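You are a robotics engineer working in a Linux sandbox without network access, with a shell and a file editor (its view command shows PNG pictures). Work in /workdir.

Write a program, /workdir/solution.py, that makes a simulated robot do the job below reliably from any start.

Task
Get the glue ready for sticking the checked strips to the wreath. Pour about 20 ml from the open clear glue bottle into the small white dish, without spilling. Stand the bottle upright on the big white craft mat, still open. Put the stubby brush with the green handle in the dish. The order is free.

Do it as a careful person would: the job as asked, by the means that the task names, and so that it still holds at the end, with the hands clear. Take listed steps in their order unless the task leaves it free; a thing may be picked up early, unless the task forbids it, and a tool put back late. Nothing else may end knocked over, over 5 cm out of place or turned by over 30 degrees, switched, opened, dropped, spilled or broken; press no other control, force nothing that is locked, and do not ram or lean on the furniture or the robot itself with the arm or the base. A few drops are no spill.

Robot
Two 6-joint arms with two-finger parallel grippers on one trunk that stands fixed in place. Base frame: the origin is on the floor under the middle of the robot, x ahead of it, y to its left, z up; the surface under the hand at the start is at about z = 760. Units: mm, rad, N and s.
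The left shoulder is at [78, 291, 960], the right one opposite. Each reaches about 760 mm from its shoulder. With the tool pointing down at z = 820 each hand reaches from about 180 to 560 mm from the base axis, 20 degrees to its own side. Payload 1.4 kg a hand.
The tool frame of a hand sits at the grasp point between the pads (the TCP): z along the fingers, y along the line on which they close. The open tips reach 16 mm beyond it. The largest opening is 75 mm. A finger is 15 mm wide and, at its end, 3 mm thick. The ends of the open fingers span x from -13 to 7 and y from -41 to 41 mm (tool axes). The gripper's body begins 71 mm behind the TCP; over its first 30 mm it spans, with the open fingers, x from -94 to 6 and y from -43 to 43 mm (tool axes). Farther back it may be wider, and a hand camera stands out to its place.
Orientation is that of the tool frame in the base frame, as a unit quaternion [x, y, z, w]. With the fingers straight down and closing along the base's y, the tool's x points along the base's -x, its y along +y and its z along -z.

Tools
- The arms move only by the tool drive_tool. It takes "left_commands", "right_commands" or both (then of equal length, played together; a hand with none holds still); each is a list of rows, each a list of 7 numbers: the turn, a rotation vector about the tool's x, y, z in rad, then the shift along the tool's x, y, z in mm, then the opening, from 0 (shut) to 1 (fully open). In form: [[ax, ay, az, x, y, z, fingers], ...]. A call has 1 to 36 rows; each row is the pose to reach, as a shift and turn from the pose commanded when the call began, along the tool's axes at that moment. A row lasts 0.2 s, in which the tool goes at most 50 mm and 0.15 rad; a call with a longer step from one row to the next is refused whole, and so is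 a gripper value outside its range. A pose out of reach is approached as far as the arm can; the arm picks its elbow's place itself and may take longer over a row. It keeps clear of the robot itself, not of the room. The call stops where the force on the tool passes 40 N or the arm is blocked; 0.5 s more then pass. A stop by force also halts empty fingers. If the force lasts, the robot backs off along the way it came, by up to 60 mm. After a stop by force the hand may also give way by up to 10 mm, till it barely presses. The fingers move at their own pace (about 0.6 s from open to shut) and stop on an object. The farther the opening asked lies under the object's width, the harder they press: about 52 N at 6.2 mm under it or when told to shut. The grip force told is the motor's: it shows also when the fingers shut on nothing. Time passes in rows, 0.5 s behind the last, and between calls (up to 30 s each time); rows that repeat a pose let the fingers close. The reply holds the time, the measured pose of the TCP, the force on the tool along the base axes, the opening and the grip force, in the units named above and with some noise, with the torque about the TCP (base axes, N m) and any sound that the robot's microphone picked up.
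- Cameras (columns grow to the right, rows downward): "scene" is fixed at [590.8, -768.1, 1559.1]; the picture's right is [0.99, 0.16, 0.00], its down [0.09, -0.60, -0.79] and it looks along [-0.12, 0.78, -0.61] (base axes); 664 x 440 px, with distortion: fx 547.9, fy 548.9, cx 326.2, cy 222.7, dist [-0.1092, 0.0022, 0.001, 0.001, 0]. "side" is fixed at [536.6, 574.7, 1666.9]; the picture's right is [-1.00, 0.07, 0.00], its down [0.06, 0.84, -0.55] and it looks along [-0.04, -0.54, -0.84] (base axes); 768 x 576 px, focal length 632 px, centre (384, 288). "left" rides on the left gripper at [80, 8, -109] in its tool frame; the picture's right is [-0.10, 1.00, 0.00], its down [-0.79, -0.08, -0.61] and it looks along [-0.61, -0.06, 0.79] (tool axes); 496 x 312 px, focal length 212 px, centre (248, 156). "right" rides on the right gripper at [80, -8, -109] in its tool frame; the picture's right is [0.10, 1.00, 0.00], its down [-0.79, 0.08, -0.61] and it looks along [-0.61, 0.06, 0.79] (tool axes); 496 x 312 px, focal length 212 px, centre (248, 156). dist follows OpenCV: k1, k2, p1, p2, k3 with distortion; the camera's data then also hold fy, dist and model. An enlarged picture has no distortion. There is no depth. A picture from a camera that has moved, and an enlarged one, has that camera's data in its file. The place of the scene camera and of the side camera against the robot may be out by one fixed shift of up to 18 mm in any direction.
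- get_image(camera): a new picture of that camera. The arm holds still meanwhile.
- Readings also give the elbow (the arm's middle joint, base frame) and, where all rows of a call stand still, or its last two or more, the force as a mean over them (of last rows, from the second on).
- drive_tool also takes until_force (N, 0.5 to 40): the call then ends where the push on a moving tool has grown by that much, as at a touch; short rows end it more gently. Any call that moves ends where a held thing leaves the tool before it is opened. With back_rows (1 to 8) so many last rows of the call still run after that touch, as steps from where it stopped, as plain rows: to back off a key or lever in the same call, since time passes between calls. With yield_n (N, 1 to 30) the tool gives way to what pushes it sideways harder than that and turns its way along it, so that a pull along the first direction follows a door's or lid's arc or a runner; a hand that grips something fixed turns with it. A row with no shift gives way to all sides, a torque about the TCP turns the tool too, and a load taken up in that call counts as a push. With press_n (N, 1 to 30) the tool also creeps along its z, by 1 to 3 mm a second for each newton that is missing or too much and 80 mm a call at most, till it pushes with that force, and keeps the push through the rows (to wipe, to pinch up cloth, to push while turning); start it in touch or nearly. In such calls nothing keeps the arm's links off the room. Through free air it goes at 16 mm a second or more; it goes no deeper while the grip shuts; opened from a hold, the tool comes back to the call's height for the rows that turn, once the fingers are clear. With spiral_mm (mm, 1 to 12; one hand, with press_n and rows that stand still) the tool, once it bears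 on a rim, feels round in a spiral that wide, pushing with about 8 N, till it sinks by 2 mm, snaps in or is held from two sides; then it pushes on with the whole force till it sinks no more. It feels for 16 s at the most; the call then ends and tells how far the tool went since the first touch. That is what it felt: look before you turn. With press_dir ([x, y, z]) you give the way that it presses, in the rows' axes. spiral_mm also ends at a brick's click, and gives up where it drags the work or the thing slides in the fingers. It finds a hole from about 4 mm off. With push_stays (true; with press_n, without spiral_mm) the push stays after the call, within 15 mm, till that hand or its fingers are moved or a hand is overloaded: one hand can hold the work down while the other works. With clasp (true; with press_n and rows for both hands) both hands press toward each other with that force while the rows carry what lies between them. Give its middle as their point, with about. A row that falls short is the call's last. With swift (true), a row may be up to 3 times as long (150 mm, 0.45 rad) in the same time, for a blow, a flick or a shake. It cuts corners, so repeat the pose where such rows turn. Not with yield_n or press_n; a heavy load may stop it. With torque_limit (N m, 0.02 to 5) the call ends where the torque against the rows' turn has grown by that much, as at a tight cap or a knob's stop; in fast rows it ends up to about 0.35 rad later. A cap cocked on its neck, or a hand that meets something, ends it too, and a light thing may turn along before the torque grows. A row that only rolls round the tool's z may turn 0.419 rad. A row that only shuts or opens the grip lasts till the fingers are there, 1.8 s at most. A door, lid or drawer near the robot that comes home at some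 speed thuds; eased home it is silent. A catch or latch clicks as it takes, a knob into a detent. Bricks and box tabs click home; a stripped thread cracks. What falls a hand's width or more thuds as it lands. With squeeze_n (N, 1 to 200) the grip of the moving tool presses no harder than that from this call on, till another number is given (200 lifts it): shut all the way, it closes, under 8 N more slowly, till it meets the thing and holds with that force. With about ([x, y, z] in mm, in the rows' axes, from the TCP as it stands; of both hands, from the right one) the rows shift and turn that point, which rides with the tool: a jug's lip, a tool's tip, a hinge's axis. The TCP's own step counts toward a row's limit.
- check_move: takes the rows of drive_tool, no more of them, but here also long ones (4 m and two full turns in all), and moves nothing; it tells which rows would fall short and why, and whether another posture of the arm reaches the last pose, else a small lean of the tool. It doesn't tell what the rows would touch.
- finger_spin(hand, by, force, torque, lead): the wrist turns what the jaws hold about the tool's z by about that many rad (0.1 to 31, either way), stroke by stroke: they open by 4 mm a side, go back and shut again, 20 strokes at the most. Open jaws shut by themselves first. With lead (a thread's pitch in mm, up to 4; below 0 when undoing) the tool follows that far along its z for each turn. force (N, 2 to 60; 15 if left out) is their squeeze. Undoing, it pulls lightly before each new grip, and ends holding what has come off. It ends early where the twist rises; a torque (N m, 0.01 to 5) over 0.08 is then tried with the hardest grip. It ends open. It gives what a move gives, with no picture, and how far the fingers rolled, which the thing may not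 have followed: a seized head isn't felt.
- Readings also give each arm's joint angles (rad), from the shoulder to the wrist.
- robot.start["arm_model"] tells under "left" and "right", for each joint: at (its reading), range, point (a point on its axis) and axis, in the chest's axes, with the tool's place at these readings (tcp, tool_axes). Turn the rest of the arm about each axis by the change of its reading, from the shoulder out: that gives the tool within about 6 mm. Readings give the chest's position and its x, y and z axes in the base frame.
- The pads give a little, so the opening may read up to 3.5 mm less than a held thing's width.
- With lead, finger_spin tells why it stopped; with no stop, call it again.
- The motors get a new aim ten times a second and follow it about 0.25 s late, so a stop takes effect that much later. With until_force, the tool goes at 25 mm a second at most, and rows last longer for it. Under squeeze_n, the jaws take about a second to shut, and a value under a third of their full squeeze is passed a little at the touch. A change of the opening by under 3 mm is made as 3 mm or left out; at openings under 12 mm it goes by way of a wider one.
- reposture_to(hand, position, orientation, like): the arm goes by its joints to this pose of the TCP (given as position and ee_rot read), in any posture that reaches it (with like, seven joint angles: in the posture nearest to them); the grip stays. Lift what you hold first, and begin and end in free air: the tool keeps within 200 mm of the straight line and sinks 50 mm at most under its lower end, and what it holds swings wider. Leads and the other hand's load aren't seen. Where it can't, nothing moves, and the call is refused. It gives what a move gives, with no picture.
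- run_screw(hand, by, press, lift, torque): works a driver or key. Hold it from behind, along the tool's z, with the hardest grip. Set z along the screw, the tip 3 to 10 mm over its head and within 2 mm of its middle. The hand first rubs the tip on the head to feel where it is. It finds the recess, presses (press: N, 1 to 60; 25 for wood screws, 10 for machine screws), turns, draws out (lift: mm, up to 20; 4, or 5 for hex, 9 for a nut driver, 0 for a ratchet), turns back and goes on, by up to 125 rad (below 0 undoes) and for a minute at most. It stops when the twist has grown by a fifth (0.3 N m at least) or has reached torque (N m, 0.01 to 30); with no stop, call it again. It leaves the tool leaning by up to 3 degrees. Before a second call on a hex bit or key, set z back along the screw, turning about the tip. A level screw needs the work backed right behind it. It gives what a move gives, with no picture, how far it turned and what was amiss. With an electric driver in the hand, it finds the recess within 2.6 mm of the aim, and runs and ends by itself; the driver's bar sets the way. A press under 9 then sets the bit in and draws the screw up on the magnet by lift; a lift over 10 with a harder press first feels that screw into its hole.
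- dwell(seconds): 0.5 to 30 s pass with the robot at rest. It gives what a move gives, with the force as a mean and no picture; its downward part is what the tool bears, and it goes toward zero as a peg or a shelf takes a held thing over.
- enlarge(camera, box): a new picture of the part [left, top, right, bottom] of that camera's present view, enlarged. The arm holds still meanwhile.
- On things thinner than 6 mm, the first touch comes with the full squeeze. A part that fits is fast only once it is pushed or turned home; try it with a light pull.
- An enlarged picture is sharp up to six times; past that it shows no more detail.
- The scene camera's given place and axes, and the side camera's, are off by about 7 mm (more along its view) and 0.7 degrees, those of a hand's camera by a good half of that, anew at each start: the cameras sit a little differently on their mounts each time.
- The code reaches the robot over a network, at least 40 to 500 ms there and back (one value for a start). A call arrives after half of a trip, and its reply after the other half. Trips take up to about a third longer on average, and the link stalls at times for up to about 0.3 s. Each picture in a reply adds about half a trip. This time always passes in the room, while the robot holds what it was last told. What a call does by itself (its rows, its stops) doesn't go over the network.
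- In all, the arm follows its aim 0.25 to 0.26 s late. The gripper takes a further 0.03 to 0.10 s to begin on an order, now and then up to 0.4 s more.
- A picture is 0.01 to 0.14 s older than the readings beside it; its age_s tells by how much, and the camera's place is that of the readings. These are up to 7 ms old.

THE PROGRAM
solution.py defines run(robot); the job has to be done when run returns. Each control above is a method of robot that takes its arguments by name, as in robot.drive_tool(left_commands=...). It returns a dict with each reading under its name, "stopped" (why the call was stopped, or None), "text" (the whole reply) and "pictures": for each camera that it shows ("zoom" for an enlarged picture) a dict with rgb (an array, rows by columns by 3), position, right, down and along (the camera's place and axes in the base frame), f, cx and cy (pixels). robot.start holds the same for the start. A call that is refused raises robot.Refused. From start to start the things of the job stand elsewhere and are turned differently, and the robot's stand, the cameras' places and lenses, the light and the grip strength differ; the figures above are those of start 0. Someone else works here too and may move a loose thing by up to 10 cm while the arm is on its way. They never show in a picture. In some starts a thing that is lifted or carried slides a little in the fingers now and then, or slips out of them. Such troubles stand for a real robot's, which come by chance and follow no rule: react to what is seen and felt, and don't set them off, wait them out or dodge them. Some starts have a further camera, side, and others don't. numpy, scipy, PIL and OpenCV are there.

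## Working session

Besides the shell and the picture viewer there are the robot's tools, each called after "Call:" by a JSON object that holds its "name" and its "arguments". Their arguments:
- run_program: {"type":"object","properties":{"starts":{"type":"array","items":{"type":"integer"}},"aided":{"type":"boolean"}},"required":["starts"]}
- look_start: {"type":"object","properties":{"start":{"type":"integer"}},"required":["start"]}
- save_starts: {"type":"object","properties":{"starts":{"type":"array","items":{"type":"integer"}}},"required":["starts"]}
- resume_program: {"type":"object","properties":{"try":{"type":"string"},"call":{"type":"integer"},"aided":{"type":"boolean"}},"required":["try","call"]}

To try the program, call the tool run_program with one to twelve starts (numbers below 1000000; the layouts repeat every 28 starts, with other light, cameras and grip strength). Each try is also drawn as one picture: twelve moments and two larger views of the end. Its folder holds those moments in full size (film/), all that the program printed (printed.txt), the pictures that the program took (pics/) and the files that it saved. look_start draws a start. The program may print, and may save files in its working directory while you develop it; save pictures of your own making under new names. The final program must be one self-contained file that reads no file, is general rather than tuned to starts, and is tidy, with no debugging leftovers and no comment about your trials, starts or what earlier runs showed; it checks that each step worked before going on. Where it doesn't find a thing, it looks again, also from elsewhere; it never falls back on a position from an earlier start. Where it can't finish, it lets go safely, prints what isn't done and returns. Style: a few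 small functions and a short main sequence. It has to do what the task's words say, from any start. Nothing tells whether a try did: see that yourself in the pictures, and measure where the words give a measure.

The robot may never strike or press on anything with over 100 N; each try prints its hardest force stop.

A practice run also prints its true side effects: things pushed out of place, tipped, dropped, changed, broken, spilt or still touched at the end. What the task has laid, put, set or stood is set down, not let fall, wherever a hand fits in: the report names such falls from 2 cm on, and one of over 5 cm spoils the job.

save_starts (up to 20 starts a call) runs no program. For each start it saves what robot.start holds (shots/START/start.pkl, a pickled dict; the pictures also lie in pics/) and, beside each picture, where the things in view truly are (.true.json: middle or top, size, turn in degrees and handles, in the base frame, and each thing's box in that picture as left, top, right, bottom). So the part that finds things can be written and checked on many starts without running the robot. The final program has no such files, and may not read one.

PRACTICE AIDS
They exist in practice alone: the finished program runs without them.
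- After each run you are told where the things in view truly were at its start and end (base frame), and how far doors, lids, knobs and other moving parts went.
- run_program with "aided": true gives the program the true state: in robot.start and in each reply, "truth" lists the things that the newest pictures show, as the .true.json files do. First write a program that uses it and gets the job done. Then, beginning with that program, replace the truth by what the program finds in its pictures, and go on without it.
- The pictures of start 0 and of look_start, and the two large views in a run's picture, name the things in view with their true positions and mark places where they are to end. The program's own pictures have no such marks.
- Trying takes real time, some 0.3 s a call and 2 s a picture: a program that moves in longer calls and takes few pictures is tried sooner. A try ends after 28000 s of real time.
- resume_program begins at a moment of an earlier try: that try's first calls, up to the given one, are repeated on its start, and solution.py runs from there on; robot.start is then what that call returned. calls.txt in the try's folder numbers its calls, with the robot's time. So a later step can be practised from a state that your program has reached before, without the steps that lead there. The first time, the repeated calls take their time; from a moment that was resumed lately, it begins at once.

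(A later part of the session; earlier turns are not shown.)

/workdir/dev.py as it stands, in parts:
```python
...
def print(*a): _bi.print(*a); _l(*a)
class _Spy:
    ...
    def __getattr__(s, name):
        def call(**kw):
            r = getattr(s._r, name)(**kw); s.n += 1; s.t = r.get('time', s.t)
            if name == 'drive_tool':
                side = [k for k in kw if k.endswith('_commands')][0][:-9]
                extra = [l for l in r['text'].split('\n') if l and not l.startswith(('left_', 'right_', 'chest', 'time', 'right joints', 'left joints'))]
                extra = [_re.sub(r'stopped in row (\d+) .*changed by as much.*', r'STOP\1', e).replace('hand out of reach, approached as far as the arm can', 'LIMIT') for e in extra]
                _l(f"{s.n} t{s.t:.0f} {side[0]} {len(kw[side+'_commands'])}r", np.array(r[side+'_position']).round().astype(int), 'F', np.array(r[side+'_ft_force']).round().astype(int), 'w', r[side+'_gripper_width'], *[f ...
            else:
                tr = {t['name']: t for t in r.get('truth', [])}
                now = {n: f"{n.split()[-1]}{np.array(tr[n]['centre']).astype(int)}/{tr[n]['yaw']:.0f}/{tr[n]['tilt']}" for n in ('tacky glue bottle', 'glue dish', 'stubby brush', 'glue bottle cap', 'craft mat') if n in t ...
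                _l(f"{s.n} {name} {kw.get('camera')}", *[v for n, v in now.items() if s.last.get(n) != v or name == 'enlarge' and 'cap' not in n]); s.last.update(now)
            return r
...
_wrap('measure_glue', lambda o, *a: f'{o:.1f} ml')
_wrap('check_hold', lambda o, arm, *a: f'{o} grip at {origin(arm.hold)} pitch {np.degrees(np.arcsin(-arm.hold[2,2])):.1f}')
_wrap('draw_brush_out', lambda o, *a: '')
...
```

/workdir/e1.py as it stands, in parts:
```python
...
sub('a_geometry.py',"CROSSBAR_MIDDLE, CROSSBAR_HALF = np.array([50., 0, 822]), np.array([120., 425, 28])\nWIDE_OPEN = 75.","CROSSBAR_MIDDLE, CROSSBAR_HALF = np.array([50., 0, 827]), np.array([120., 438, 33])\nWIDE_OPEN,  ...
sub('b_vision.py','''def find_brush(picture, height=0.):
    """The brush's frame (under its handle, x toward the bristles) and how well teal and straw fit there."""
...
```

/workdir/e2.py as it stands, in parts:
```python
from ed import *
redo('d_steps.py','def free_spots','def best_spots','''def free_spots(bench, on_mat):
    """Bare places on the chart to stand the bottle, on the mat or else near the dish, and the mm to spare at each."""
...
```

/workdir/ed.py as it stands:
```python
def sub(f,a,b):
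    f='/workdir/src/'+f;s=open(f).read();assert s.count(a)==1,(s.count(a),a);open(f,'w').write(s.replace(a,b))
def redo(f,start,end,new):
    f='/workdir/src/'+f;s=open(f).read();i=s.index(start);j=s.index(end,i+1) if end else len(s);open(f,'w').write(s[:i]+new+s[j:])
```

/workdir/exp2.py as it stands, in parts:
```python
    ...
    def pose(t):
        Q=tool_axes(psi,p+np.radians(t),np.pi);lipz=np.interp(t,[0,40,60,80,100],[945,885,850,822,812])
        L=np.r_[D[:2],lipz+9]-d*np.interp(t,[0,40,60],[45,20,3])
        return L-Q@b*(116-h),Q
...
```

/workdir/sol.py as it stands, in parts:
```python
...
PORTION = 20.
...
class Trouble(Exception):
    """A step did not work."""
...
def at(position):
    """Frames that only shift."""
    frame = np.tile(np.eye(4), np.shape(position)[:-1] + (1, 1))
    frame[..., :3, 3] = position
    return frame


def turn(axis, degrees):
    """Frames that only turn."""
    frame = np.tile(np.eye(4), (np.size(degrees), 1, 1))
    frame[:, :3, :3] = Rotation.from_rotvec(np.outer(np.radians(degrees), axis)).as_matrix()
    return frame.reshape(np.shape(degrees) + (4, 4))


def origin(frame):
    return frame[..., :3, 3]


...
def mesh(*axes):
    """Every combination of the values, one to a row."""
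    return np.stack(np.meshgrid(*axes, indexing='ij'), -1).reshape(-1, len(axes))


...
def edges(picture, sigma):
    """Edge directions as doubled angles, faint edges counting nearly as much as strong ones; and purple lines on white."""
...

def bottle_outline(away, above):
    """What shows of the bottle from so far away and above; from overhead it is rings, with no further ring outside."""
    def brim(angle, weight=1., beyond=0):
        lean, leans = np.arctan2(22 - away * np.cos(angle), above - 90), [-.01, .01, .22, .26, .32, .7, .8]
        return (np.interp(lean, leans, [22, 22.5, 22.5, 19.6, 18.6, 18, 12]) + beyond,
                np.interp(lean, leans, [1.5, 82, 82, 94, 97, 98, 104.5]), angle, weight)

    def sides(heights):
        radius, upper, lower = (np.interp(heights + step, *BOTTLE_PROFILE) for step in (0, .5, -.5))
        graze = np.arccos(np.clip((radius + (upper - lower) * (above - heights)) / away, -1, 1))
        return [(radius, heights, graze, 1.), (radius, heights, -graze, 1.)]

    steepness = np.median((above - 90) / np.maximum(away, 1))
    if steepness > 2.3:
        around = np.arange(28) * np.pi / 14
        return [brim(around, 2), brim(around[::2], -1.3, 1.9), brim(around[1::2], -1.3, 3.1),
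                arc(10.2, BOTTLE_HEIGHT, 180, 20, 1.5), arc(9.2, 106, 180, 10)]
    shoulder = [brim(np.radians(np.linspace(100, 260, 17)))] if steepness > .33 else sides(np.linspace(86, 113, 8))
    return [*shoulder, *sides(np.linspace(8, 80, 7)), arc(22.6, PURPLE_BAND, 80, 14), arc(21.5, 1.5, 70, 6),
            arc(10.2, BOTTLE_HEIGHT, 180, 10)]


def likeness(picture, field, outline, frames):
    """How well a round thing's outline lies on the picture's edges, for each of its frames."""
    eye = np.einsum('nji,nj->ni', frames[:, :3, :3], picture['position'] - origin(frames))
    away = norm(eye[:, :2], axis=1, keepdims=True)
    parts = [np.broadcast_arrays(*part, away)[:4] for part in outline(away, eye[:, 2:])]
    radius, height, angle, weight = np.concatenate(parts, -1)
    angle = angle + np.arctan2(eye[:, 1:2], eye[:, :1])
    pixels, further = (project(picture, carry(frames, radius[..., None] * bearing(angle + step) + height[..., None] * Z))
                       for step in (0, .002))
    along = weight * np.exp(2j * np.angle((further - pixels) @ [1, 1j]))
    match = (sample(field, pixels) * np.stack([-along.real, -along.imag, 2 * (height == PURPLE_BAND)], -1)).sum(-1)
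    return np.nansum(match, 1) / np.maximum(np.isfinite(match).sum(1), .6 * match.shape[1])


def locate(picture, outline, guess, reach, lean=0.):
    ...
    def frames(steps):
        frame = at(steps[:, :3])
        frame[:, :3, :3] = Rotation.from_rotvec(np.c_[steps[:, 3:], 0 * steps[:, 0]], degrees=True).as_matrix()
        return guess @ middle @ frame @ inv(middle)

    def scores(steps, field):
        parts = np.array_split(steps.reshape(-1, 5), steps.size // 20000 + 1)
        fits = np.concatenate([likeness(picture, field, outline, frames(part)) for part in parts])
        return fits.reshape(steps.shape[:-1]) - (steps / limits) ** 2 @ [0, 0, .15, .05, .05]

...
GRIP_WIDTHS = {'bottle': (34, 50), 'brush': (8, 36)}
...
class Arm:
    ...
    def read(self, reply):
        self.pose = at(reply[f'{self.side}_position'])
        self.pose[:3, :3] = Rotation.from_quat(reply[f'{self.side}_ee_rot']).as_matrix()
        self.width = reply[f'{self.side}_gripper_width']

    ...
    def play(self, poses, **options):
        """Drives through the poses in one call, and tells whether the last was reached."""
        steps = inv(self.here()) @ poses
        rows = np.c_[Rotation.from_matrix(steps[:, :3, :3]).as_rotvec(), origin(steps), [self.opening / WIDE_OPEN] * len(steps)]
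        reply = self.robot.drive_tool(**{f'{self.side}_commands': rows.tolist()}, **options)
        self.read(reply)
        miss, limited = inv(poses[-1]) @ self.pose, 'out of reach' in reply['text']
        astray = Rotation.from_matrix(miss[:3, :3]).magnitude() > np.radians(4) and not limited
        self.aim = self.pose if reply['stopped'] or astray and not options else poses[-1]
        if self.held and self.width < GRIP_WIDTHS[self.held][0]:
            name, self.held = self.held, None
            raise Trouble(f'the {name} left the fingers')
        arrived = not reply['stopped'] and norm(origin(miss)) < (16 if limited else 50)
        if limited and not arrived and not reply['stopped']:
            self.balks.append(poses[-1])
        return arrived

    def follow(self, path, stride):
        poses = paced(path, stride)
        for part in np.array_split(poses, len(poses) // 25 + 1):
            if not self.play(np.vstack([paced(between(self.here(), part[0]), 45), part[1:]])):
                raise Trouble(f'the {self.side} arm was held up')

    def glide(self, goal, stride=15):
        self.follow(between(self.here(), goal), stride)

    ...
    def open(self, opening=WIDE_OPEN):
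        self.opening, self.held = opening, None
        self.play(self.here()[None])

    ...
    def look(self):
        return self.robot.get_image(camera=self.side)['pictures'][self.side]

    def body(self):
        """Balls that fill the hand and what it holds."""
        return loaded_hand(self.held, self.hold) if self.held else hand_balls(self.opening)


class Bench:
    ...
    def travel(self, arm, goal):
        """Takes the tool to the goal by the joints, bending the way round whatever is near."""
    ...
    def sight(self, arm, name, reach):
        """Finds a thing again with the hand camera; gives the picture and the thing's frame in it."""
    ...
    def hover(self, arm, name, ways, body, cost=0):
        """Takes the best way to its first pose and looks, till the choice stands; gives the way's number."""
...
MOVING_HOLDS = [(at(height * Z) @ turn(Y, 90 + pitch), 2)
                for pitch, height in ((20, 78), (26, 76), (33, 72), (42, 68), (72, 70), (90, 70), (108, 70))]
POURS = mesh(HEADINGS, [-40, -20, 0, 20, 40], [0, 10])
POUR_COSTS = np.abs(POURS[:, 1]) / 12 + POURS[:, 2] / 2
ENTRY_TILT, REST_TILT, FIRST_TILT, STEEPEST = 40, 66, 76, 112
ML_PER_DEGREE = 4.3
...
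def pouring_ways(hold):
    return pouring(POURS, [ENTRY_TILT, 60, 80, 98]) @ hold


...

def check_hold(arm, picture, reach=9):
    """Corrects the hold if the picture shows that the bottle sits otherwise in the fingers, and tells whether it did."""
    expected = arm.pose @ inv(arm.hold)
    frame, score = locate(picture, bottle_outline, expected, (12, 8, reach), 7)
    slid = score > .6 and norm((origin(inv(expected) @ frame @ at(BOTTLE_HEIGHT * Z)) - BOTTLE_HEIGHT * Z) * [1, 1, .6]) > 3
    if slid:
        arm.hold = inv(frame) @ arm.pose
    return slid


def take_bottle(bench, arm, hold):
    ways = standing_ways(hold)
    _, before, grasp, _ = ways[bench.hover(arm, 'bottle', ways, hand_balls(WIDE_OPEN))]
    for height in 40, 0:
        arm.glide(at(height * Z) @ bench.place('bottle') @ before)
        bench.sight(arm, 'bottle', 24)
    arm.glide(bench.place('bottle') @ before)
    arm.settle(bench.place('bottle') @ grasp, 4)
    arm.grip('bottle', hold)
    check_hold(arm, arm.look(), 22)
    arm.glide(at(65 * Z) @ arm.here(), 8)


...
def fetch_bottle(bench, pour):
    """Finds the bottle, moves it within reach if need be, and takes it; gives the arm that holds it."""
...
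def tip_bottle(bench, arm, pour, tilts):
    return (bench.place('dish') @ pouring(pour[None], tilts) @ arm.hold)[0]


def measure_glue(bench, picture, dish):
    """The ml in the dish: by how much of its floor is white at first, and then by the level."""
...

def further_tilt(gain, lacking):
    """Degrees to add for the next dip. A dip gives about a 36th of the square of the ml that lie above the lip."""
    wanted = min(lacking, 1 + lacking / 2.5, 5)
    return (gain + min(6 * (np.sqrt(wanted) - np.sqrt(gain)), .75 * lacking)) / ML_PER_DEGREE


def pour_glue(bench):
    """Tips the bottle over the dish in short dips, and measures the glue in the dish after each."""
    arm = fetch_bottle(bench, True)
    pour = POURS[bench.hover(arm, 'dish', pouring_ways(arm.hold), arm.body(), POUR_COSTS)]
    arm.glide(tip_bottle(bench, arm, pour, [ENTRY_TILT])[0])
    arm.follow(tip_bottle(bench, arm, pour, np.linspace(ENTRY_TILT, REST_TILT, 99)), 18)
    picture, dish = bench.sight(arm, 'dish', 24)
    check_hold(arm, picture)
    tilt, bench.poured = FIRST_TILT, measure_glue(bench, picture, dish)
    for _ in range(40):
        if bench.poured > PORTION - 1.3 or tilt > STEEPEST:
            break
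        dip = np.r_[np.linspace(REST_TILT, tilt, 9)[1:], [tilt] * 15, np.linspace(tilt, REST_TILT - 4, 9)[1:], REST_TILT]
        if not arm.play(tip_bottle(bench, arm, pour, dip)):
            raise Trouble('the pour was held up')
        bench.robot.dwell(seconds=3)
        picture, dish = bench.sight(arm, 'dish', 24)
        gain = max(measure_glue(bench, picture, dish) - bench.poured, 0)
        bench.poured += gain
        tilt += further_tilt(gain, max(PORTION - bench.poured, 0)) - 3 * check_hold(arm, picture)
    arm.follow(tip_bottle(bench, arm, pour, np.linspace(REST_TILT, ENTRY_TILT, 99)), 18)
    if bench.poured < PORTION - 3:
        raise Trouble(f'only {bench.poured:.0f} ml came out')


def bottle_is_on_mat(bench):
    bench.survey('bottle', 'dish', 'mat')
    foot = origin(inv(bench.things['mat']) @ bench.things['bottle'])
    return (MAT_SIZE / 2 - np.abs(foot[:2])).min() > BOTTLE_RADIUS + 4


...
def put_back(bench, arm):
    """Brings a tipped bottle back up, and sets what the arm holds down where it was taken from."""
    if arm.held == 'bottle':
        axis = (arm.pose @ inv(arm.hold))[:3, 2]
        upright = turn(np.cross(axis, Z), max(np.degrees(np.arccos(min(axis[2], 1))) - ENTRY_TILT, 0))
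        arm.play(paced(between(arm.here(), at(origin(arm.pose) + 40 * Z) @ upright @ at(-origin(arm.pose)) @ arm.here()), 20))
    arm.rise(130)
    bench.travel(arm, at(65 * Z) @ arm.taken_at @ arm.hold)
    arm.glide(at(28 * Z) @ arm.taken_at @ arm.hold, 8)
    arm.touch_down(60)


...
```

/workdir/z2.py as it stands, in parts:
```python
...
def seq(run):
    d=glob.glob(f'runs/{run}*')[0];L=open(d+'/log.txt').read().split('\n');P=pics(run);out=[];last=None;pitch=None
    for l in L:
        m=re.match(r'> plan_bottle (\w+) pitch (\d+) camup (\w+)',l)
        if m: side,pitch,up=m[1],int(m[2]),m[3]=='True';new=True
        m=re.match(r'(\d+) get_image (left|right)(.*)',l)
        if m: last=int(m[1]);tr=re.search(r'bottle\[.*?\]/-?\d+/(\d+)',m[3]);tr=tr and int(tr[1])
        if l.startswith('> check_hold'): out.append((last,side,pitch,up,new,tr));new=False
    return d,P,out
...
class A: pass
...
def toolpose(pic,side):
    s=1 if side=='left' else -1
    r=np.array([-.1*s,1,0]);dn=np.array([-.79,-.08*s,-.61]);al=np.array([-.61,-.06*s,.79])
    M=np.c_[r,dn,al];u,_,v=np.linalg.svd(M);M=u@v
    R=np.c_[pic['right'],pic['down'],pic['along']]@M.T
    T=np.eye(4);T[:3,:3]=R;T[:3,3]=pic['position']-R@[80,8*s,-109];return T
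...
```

View /workdir/v/a.png

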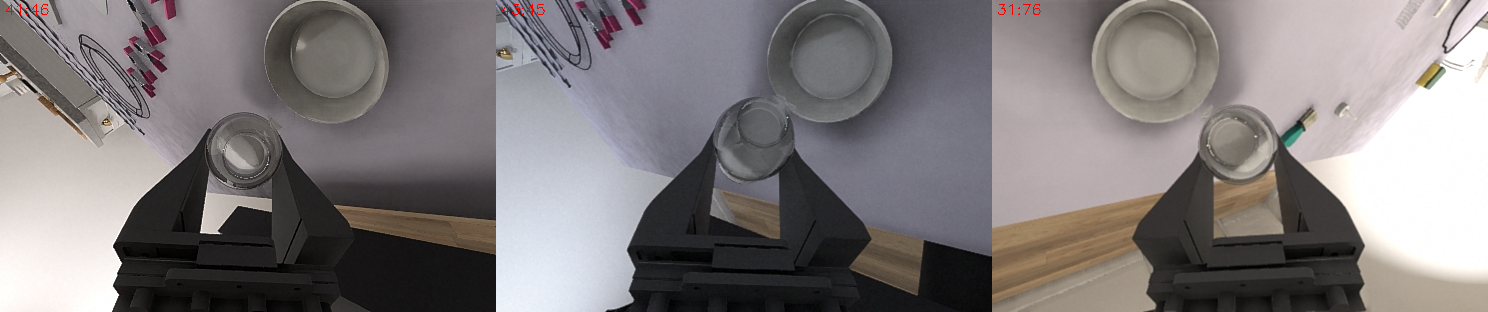

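```bash
cd /workdir && python3 - <<'EOF'
from ed import *
sub('b_vision.py','def bottle_outline(away, above):','def bottle_outline(away, above, overhead=2.3):')
sub('b_vision.py','    if steepness > 2.3:','    if steepness > overhead:')
sub('b_vision.py','''def likeness(picture, field, outline, frames):
    """How well a round thing's outline lies on the picture's edges, for each of its frames."""
''','''def held_bottle_outline(away, above):
    return bottle_outline(away, above, 1.2)


def likeness(picture, field, outline, frames):
    """How well a round thing's outline lies on the picture's edges, for each of its frames."""
    if len(frames) > 4000:
        return np.concatenate([likeness(picture, field, outline, half) for half in np.array_split(frames, 2)])
''')
sub('b_vision.py','''        parts = np.array_split(steps.reshape(-1, 5), steps.size // 20000 + 1)
        fits = np.concatenate([likeness(picture, field, outline, frames(part)) for part in parts])
''','''        fits = likeness(picture, field, outline, frames(steps.reshape(-1, 5)))
''')
sub('c_arm.py',"if self.held and self.width < GRIP_WIDTHS[self.held][0]:","if self.held and (self.width < GRIP_WIDTHS[self.held][0] or 'left the tool' in reply['text']):")
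sub('c_arm.py',"""        return self.robot.get_image(camera=self.side)['pictures'][self.side]
""","""        reply = self.robot.get_image(camera=self.side)
        self.read(reply)
        return reply['pictures'][self.side]
""")
redo('d_steps.py','def check_hold(','def take_bottle','''def check_hold(arm, picture, reach=(4.5, 3, 6, 16)):
    """Corrects the hold by the picture: the bottle may have slid (x, y, z) or swung about the pads. Gives that swing."""
    steps = mesh(*[np.arange(-half, half + 1, step) for half, step in zip(reach, (1.5, 1.5, 2, 2))])
    for width, step in (1.6, .55), (1.1, .2), (1, 0):
        holds = at(origin(arm.hold) + steps[:, :3]) @ turn(Y, steps[:, 3]) @ at(-origin(arm.hold)) @ arm.hold
        fits = likeness(picture, edges(picture, width), held_bottle_outline, arm.pose @ inv(holds))
        best = (fits - (steps / reach) ** 2 @ [.06, .015, .045, .015]).argmax()
        steps = steps[best] + step * mesh(*[np.arange(-3, 4)] * 4)
    if fits[best] < .6:
        return 0
    arm.hold = holds[best]
    return steps[0, 3]


''')
sub('d_steps.py',"check_hold(arm, arm.look(), 22)","check_hold(arm, arm.look(), (12, 7.5, 20, 6))")
redo('d_steps.py','def further_tilt','def bottle_is_on_mat','''def further_tilt(gain, lacking):
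    """Degrees to add for the next dip. A dip gives about a 36th of the square of the ml that lie above the lip."""
    wanted = min(lacking, 1 + lacking / 2.5, 5)
    step = (gain + min(6 * (np.sqrt(wanted) - np.sqrt(gain)), .75 * lacking)) / ML_PER_DEGREE
    return step if gain > .3 else max(step, .9)


def pour_glue(bench):
    """Tips the bottle over the dish in short dips, and measures the glue in the dish after each."""
    arm = fetch_bottle(bench, True)
    pour = POURS[bench.hover(arm, 'dish', pouring_ways(arm.hold), arm.body(), POUR_COSTS)]
    arm.glide(tip_bottle(bench, arm, pour, [ENTRY_TILT])[0])
    arm.follow(tip_bottle(bench, arm, pour, np.linspace(ENTRY_TILT, REST_TILT, 99)), 18)
    picture, dish = bench.sight(arm, 'dish', 24)
    bench.poured = measure_glue(bench, picture, dish)
    rest, tilt = REST_TILT - check_hold(arm, picture), FIRST_TILT + bench.poured / ML_PER_DEGREE
    while bench.poured < PORTION - 1.3 and tilt < STEEPEST and rest > REST_TILT - MOST_SWING:
        dip = np.r_[np.linspace(rest, tilt, 9)[1:], [tilt] * 15, np.linspace(tilt, rest - 4, 9)[1:], rest]
        if not arm.play(tip_bottle(bench, arm, pour, dip)):
            raise Trouble('the pour was held up')
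        bench.robot.dwell(seconds=2)
        picture, dish = bench.sight(arm, 'dish', 24)
        gain, swing = max(measure_glue(bench, picture, dish) - bench.poured, 0), check_hold(arm, picture)
        bench.poured += gain
        rest, tilt = rest - swing, tilt - min(swing, 3) + further_tilt(gain, max(PORTION - bench.poured, 0))
    arm.follow(tip_bottle(bench, arm, pour, np.linspace(rest, ENTRY_TILT - 5, 99)), 18)
    if bench.poured < PORTION - 2.5:
        raise Trouble(f'only {bench.poured:.0f} ml came out')


''')
sub('d_steps.py',"ENTRY_TILT, REST_TILT, FIRST_TILT, STEEPEST = 40, 66, 76, 112","ENTRY_TILT, REST_TILT, FIRST_TILT, STEEPEST, MOST_SWING = 40, 66, 76, 106, 18")
sub('d_steps.py',"np.linspace(rest, ENTRY_TILT - 5, 99)","np.linspace(rest, ENTRY_TILT, 99)")
sub('e_main.py',"""    bench.travel(arm, at(65 * Z) @ arm.taken_at @ arm.hold)
""","""    bench.travel(arm, at(65 * Z) @ arm.taken_at @ arm.hold)
    if arm.held == 'bottle':
        check_hold(arm, arm.look())
""")
s=open('dev.py').read()
s=s.replace("""f'{o} grip at {origin(arm.hold)} pitch {np.degrees(np.arcsin(-arm.hold[2,2])):.1f}'""","""f'{o:.1f} grip at {origin(arm.hold)} pitch {np.degrees(np.arctan2(-arm.hold[2,2], arm.hold[0,2])):.1f}'""")
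s=s.replace("for k, v in kw.items() if 'commands' not in k]","for k, v in kw.items() if 'commands' not in k and k != 'press_dir']")
open('dev.py','w').write(s)
EOF
./mk.sh; cat > pl.sh <<'EOF'
#!/bin/bash
for d in runs/$1*; do echo "== $d"; grep -E "^> (tip|measure|check_hold)|^[a-z_]+: " $d/log.txt | sed -E 's/> tip \[[^]]*\] /T/; s/ x[0-9]+//; s/> measure_glue /=/; s/ ml$//; s/> check_hold .* pitch /p/; s/\.[0-9]*( |\]|$)/\1/g' | tr '\n' ' ' | sed 's/ =/=/g; s/ p\([0-9]\)/p\1/g' | cut -c1-${2:-700}; echo; done
EOF
cat > z3.py <<'EOF'
from z2 import *
import sol
for run in sys.argv[1:]:
    d,P,S=seq(run);print('==',run);t=time.time();o=[];a=A()
    for c,side,pitch,up,new,tr in S[:38]:
        if new:
            a.hold=at(66*Z)@turn(Y,90+pitch)@turn(Z,180) if up else None
            if not up:
                L=open(d+'/log.txt').read()
                a.hold=min((h for h,_ in MOVING_HOLDS),key=lambda h:abs(np.degrees(np.arcsin(-h[2,2]))-pitch))
        pic=cam(P[c]);a.pose=toolpose(pic,side)
        sw=check_hold(a,pic,(12,7.5,20,6)) if new else check_hold(a,pic)
        f=likeness(pic,edges(pic,1),held_bottle_outline,(a.pose@inv(a.hold))[None])[0]
        hold=a.hold;p=np.degrees(np.arctan2(-hold[2,2],hold[0,2]));q=origin(hold)
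        if new or tr is not None or abs(sw)>1.4 or f<.7: o.append(f"{'N%d '%pitch if new else ''}{c}:{p:.0f}({q[0]:.0f},{q[1]:.0f},{q[2]:.0f}){f:.2f}"+(f"[t{np.degrees(np.arccos((a.pose@inv(hold))[2,2])):.0f}/{tr}]" if tr is not None else ''))
    print(' '.join(o),f'{(time.time()-t)/max(len(S),1):.1f}s')
EOF
python3 z3.py 021_start34 021_start40 021_start31 018_start14 018_start18 018_start19 018_start22 018_start27 018_start4 015_start21 2>&1 | cut -c1-900
```

```text
== 021_start34
N50 17:51(-2,3,65)0.93[t1/0] 23:53(-2,1,64)0.95[t62/63] 44:58(-6,1,65)0.99[t60/60] 53:66(-7,1,68)0.93 62:67(-7,1,69)0.78 80:72(-7,1,70)0.72 86:72(-7,1,71)0.67 92:75(-7,1,72)0.69 98:75(-7,0,72)0.69 101:75(-6,0,73)0.68 107:75(-6,0,73)0.70 113:75(-6,0,72)0.70 116:75(-6,0,72)0.70[t36/34] 122:69(-5,1,70)0.63 125:69(-5,1,70)0.63 128:69(-5,1,70)0.63 131:68(-6,0,67)0.68 0.3s
== 021_start40
N50 18:49(-3,1,72)0.93[t1/0] 26:49(-2,0,70)0.88[t64/65] 41:51(-2,-0,68)0.87 65:51(-2,-0,67)0.99[t1/1] 0.3s
== 021_start31
N20 22:23(-6,2,73)0.79[t4/1] 25:25(-4,2,74)0.80[t7/9] N50 46:51(-3,0,68)0.93[t0/0] 52:53(-4,0,67)0.92[t61/62] 55:56(-4,0,66)0.90 70:55(-4,0,67)0.90 81:53(-3,0,66)1.03[t1/3] 0.4s
== 018_start14
N54 16:56(-2,5,69)0.96[t2/0] 24:53(-1,4,66)0.84[t66/66] 26:53(-1,4,66)0.82[t66/66] 28:53(-1,4,67)0.80[t67/67] 30:57(-2,4,69)0.85[t64/66] 32:59(-2,4,70)0.91[t62/65] 34:60(-2,3,70)0.87[t63/67] 36:59(-2,4,70)0.91[t64/67] 38:61(-3,4,71)0.93[t63/63] 40:66(-3,4,73)0.91[t58/61] 42:66(-3,4,73)0.87[t61/64] N33 87:32(-1,-1,69)1.09[t1/8] N42 110:37(-9,-4,67)1.09[t5/0] 113:37(-8,-4,67)1.08[t4/2] 0.3s
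== 018_start18
N90 16:88(-4,3,73)0.64[t2/0] 20:88(-4,3,74)0.96[t1/2] N50 42:54(-3,-3,75)0.90[t4/1] 49:54(-3,-3,75)0.68[t62/66] 51:54(-3,-3,75)0.67[t62/66] 53:54(-3,-3,75)0.70[t62/66] 55:54(-3,-3,75)0.71[t62/66] 57:58(-3,-2,75)0.68[t58/66] 59:58(-3,-3,75)0.79[t58/66] 67:54(-2,-2,71)0.79 78:59(-2,-3,66)0.85[t4/4] 0.4s
== 018_start19
N33 18:29(-4,3,79)0.99[t3/0] 21:31(-6,3,79)0.81[t1/2] N58 50:55(-8,-3,72)0.84[t4/0] 56:55(-8,-4,71)0.95[t65/62] 58:56(-10,-4,78)0.85[t64/62] 60:58(-10,-5,79)0.87[t63/62] 62:58(-10,-5,79)0.83[t63/62] 64:59(-10,-5,79)0.82[t62/62] 66:58(-10,-5,79)0.84[t63/62] 74:61(-10,-5,78)0.84 83:56(-9,-4,73)1.03[t2/6] 0.4s
== 018_start22
N42 18:38(-2,-6,67)1.00[t3/3] 21:39(-3,-5,67)0.94[t3/5] N50 44:51(-5,0,69)0.96[t1/0] 50:54(-8,0,73)0.86[t62/62] 52:58(-8,0,73)0.81[t61/65] 54:56(-7,0,70)0.85[t62/65] 56:55(-6,1,68)0.87[t64/65] 58:55(-6,1,67)0.88[t64/65] 60:54(-6,1,67)0.85[t64/65] 64:53(-5,1,67)0.89[t65/65] 81:52(-5,1,68)1.03[t5/4] 0.3s
== 018_start27
N46 16:44(-2,0,72)0.93[t2/7] 23:47(-1,1,75)0.76[t62/66] 25:49(-2,0,76)0.71[t60/64] 27:51(-2,0,74)0.76[t57/64] 29:51(-2,0,74)0.71[t63/69] 31:51(-2,0,74)0.68[t63/70] 33:49(-1,0,75)0.72[t65/69] 45:49(-2,0,75)0.68 48:52(-1,0,75)0.80[t2/5] 0.3s
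== 018_start4
N46 17:50(2,-0,67)0.92 23:44(3,0,67)0.84[t70/66] 25:43(4,0,67)0.80[t70/66] 27:44(3,-0,67)0.82[t70/66] 29:44(3,-0,67)0.82[t69/66] 31:44(3,0,67)0.75[t69/66] 35:46(3,-0,67)0.80 50:49(2,-0,66)0.89[t2/3] 0.3s
== 015_start21
N90 15:90(0,0,70)0.24[t1/0] 19:90(0,0,70)0.22[t3/4] N58 43:62(-0,-4,64)0.88[t1/0] 50:61(0,-3,64)0.94[t61/59] 52:59(1,-2,63)0.91[t67/63] 54:61(0,-2,63)0.93[t65/63] 56:61(0,-2,63)0.92[t65/63] 58:63(-0,-2,64)0.92[t64/63] 60:64(-1,-2,64)0.93[t63/63] 62:63(-0,-2,64)0.92[t64/63] 64:63(-0,-2,64)0.93[t64/63] 66:63(-0,-2,64)0.90[t64/64] 68:63(-0,-2,64)0.90[t64/63] 71:64(-0,-2,65)0.91[t1/5] 0.4s
```

```bash
cd /workdir && python3 - <<'EOF'
from ed import *
sub('d_steps.py',"min(swing, 3)","min(swing, 4)")
EOF
./mk.sh
```

```text
(no output)
```

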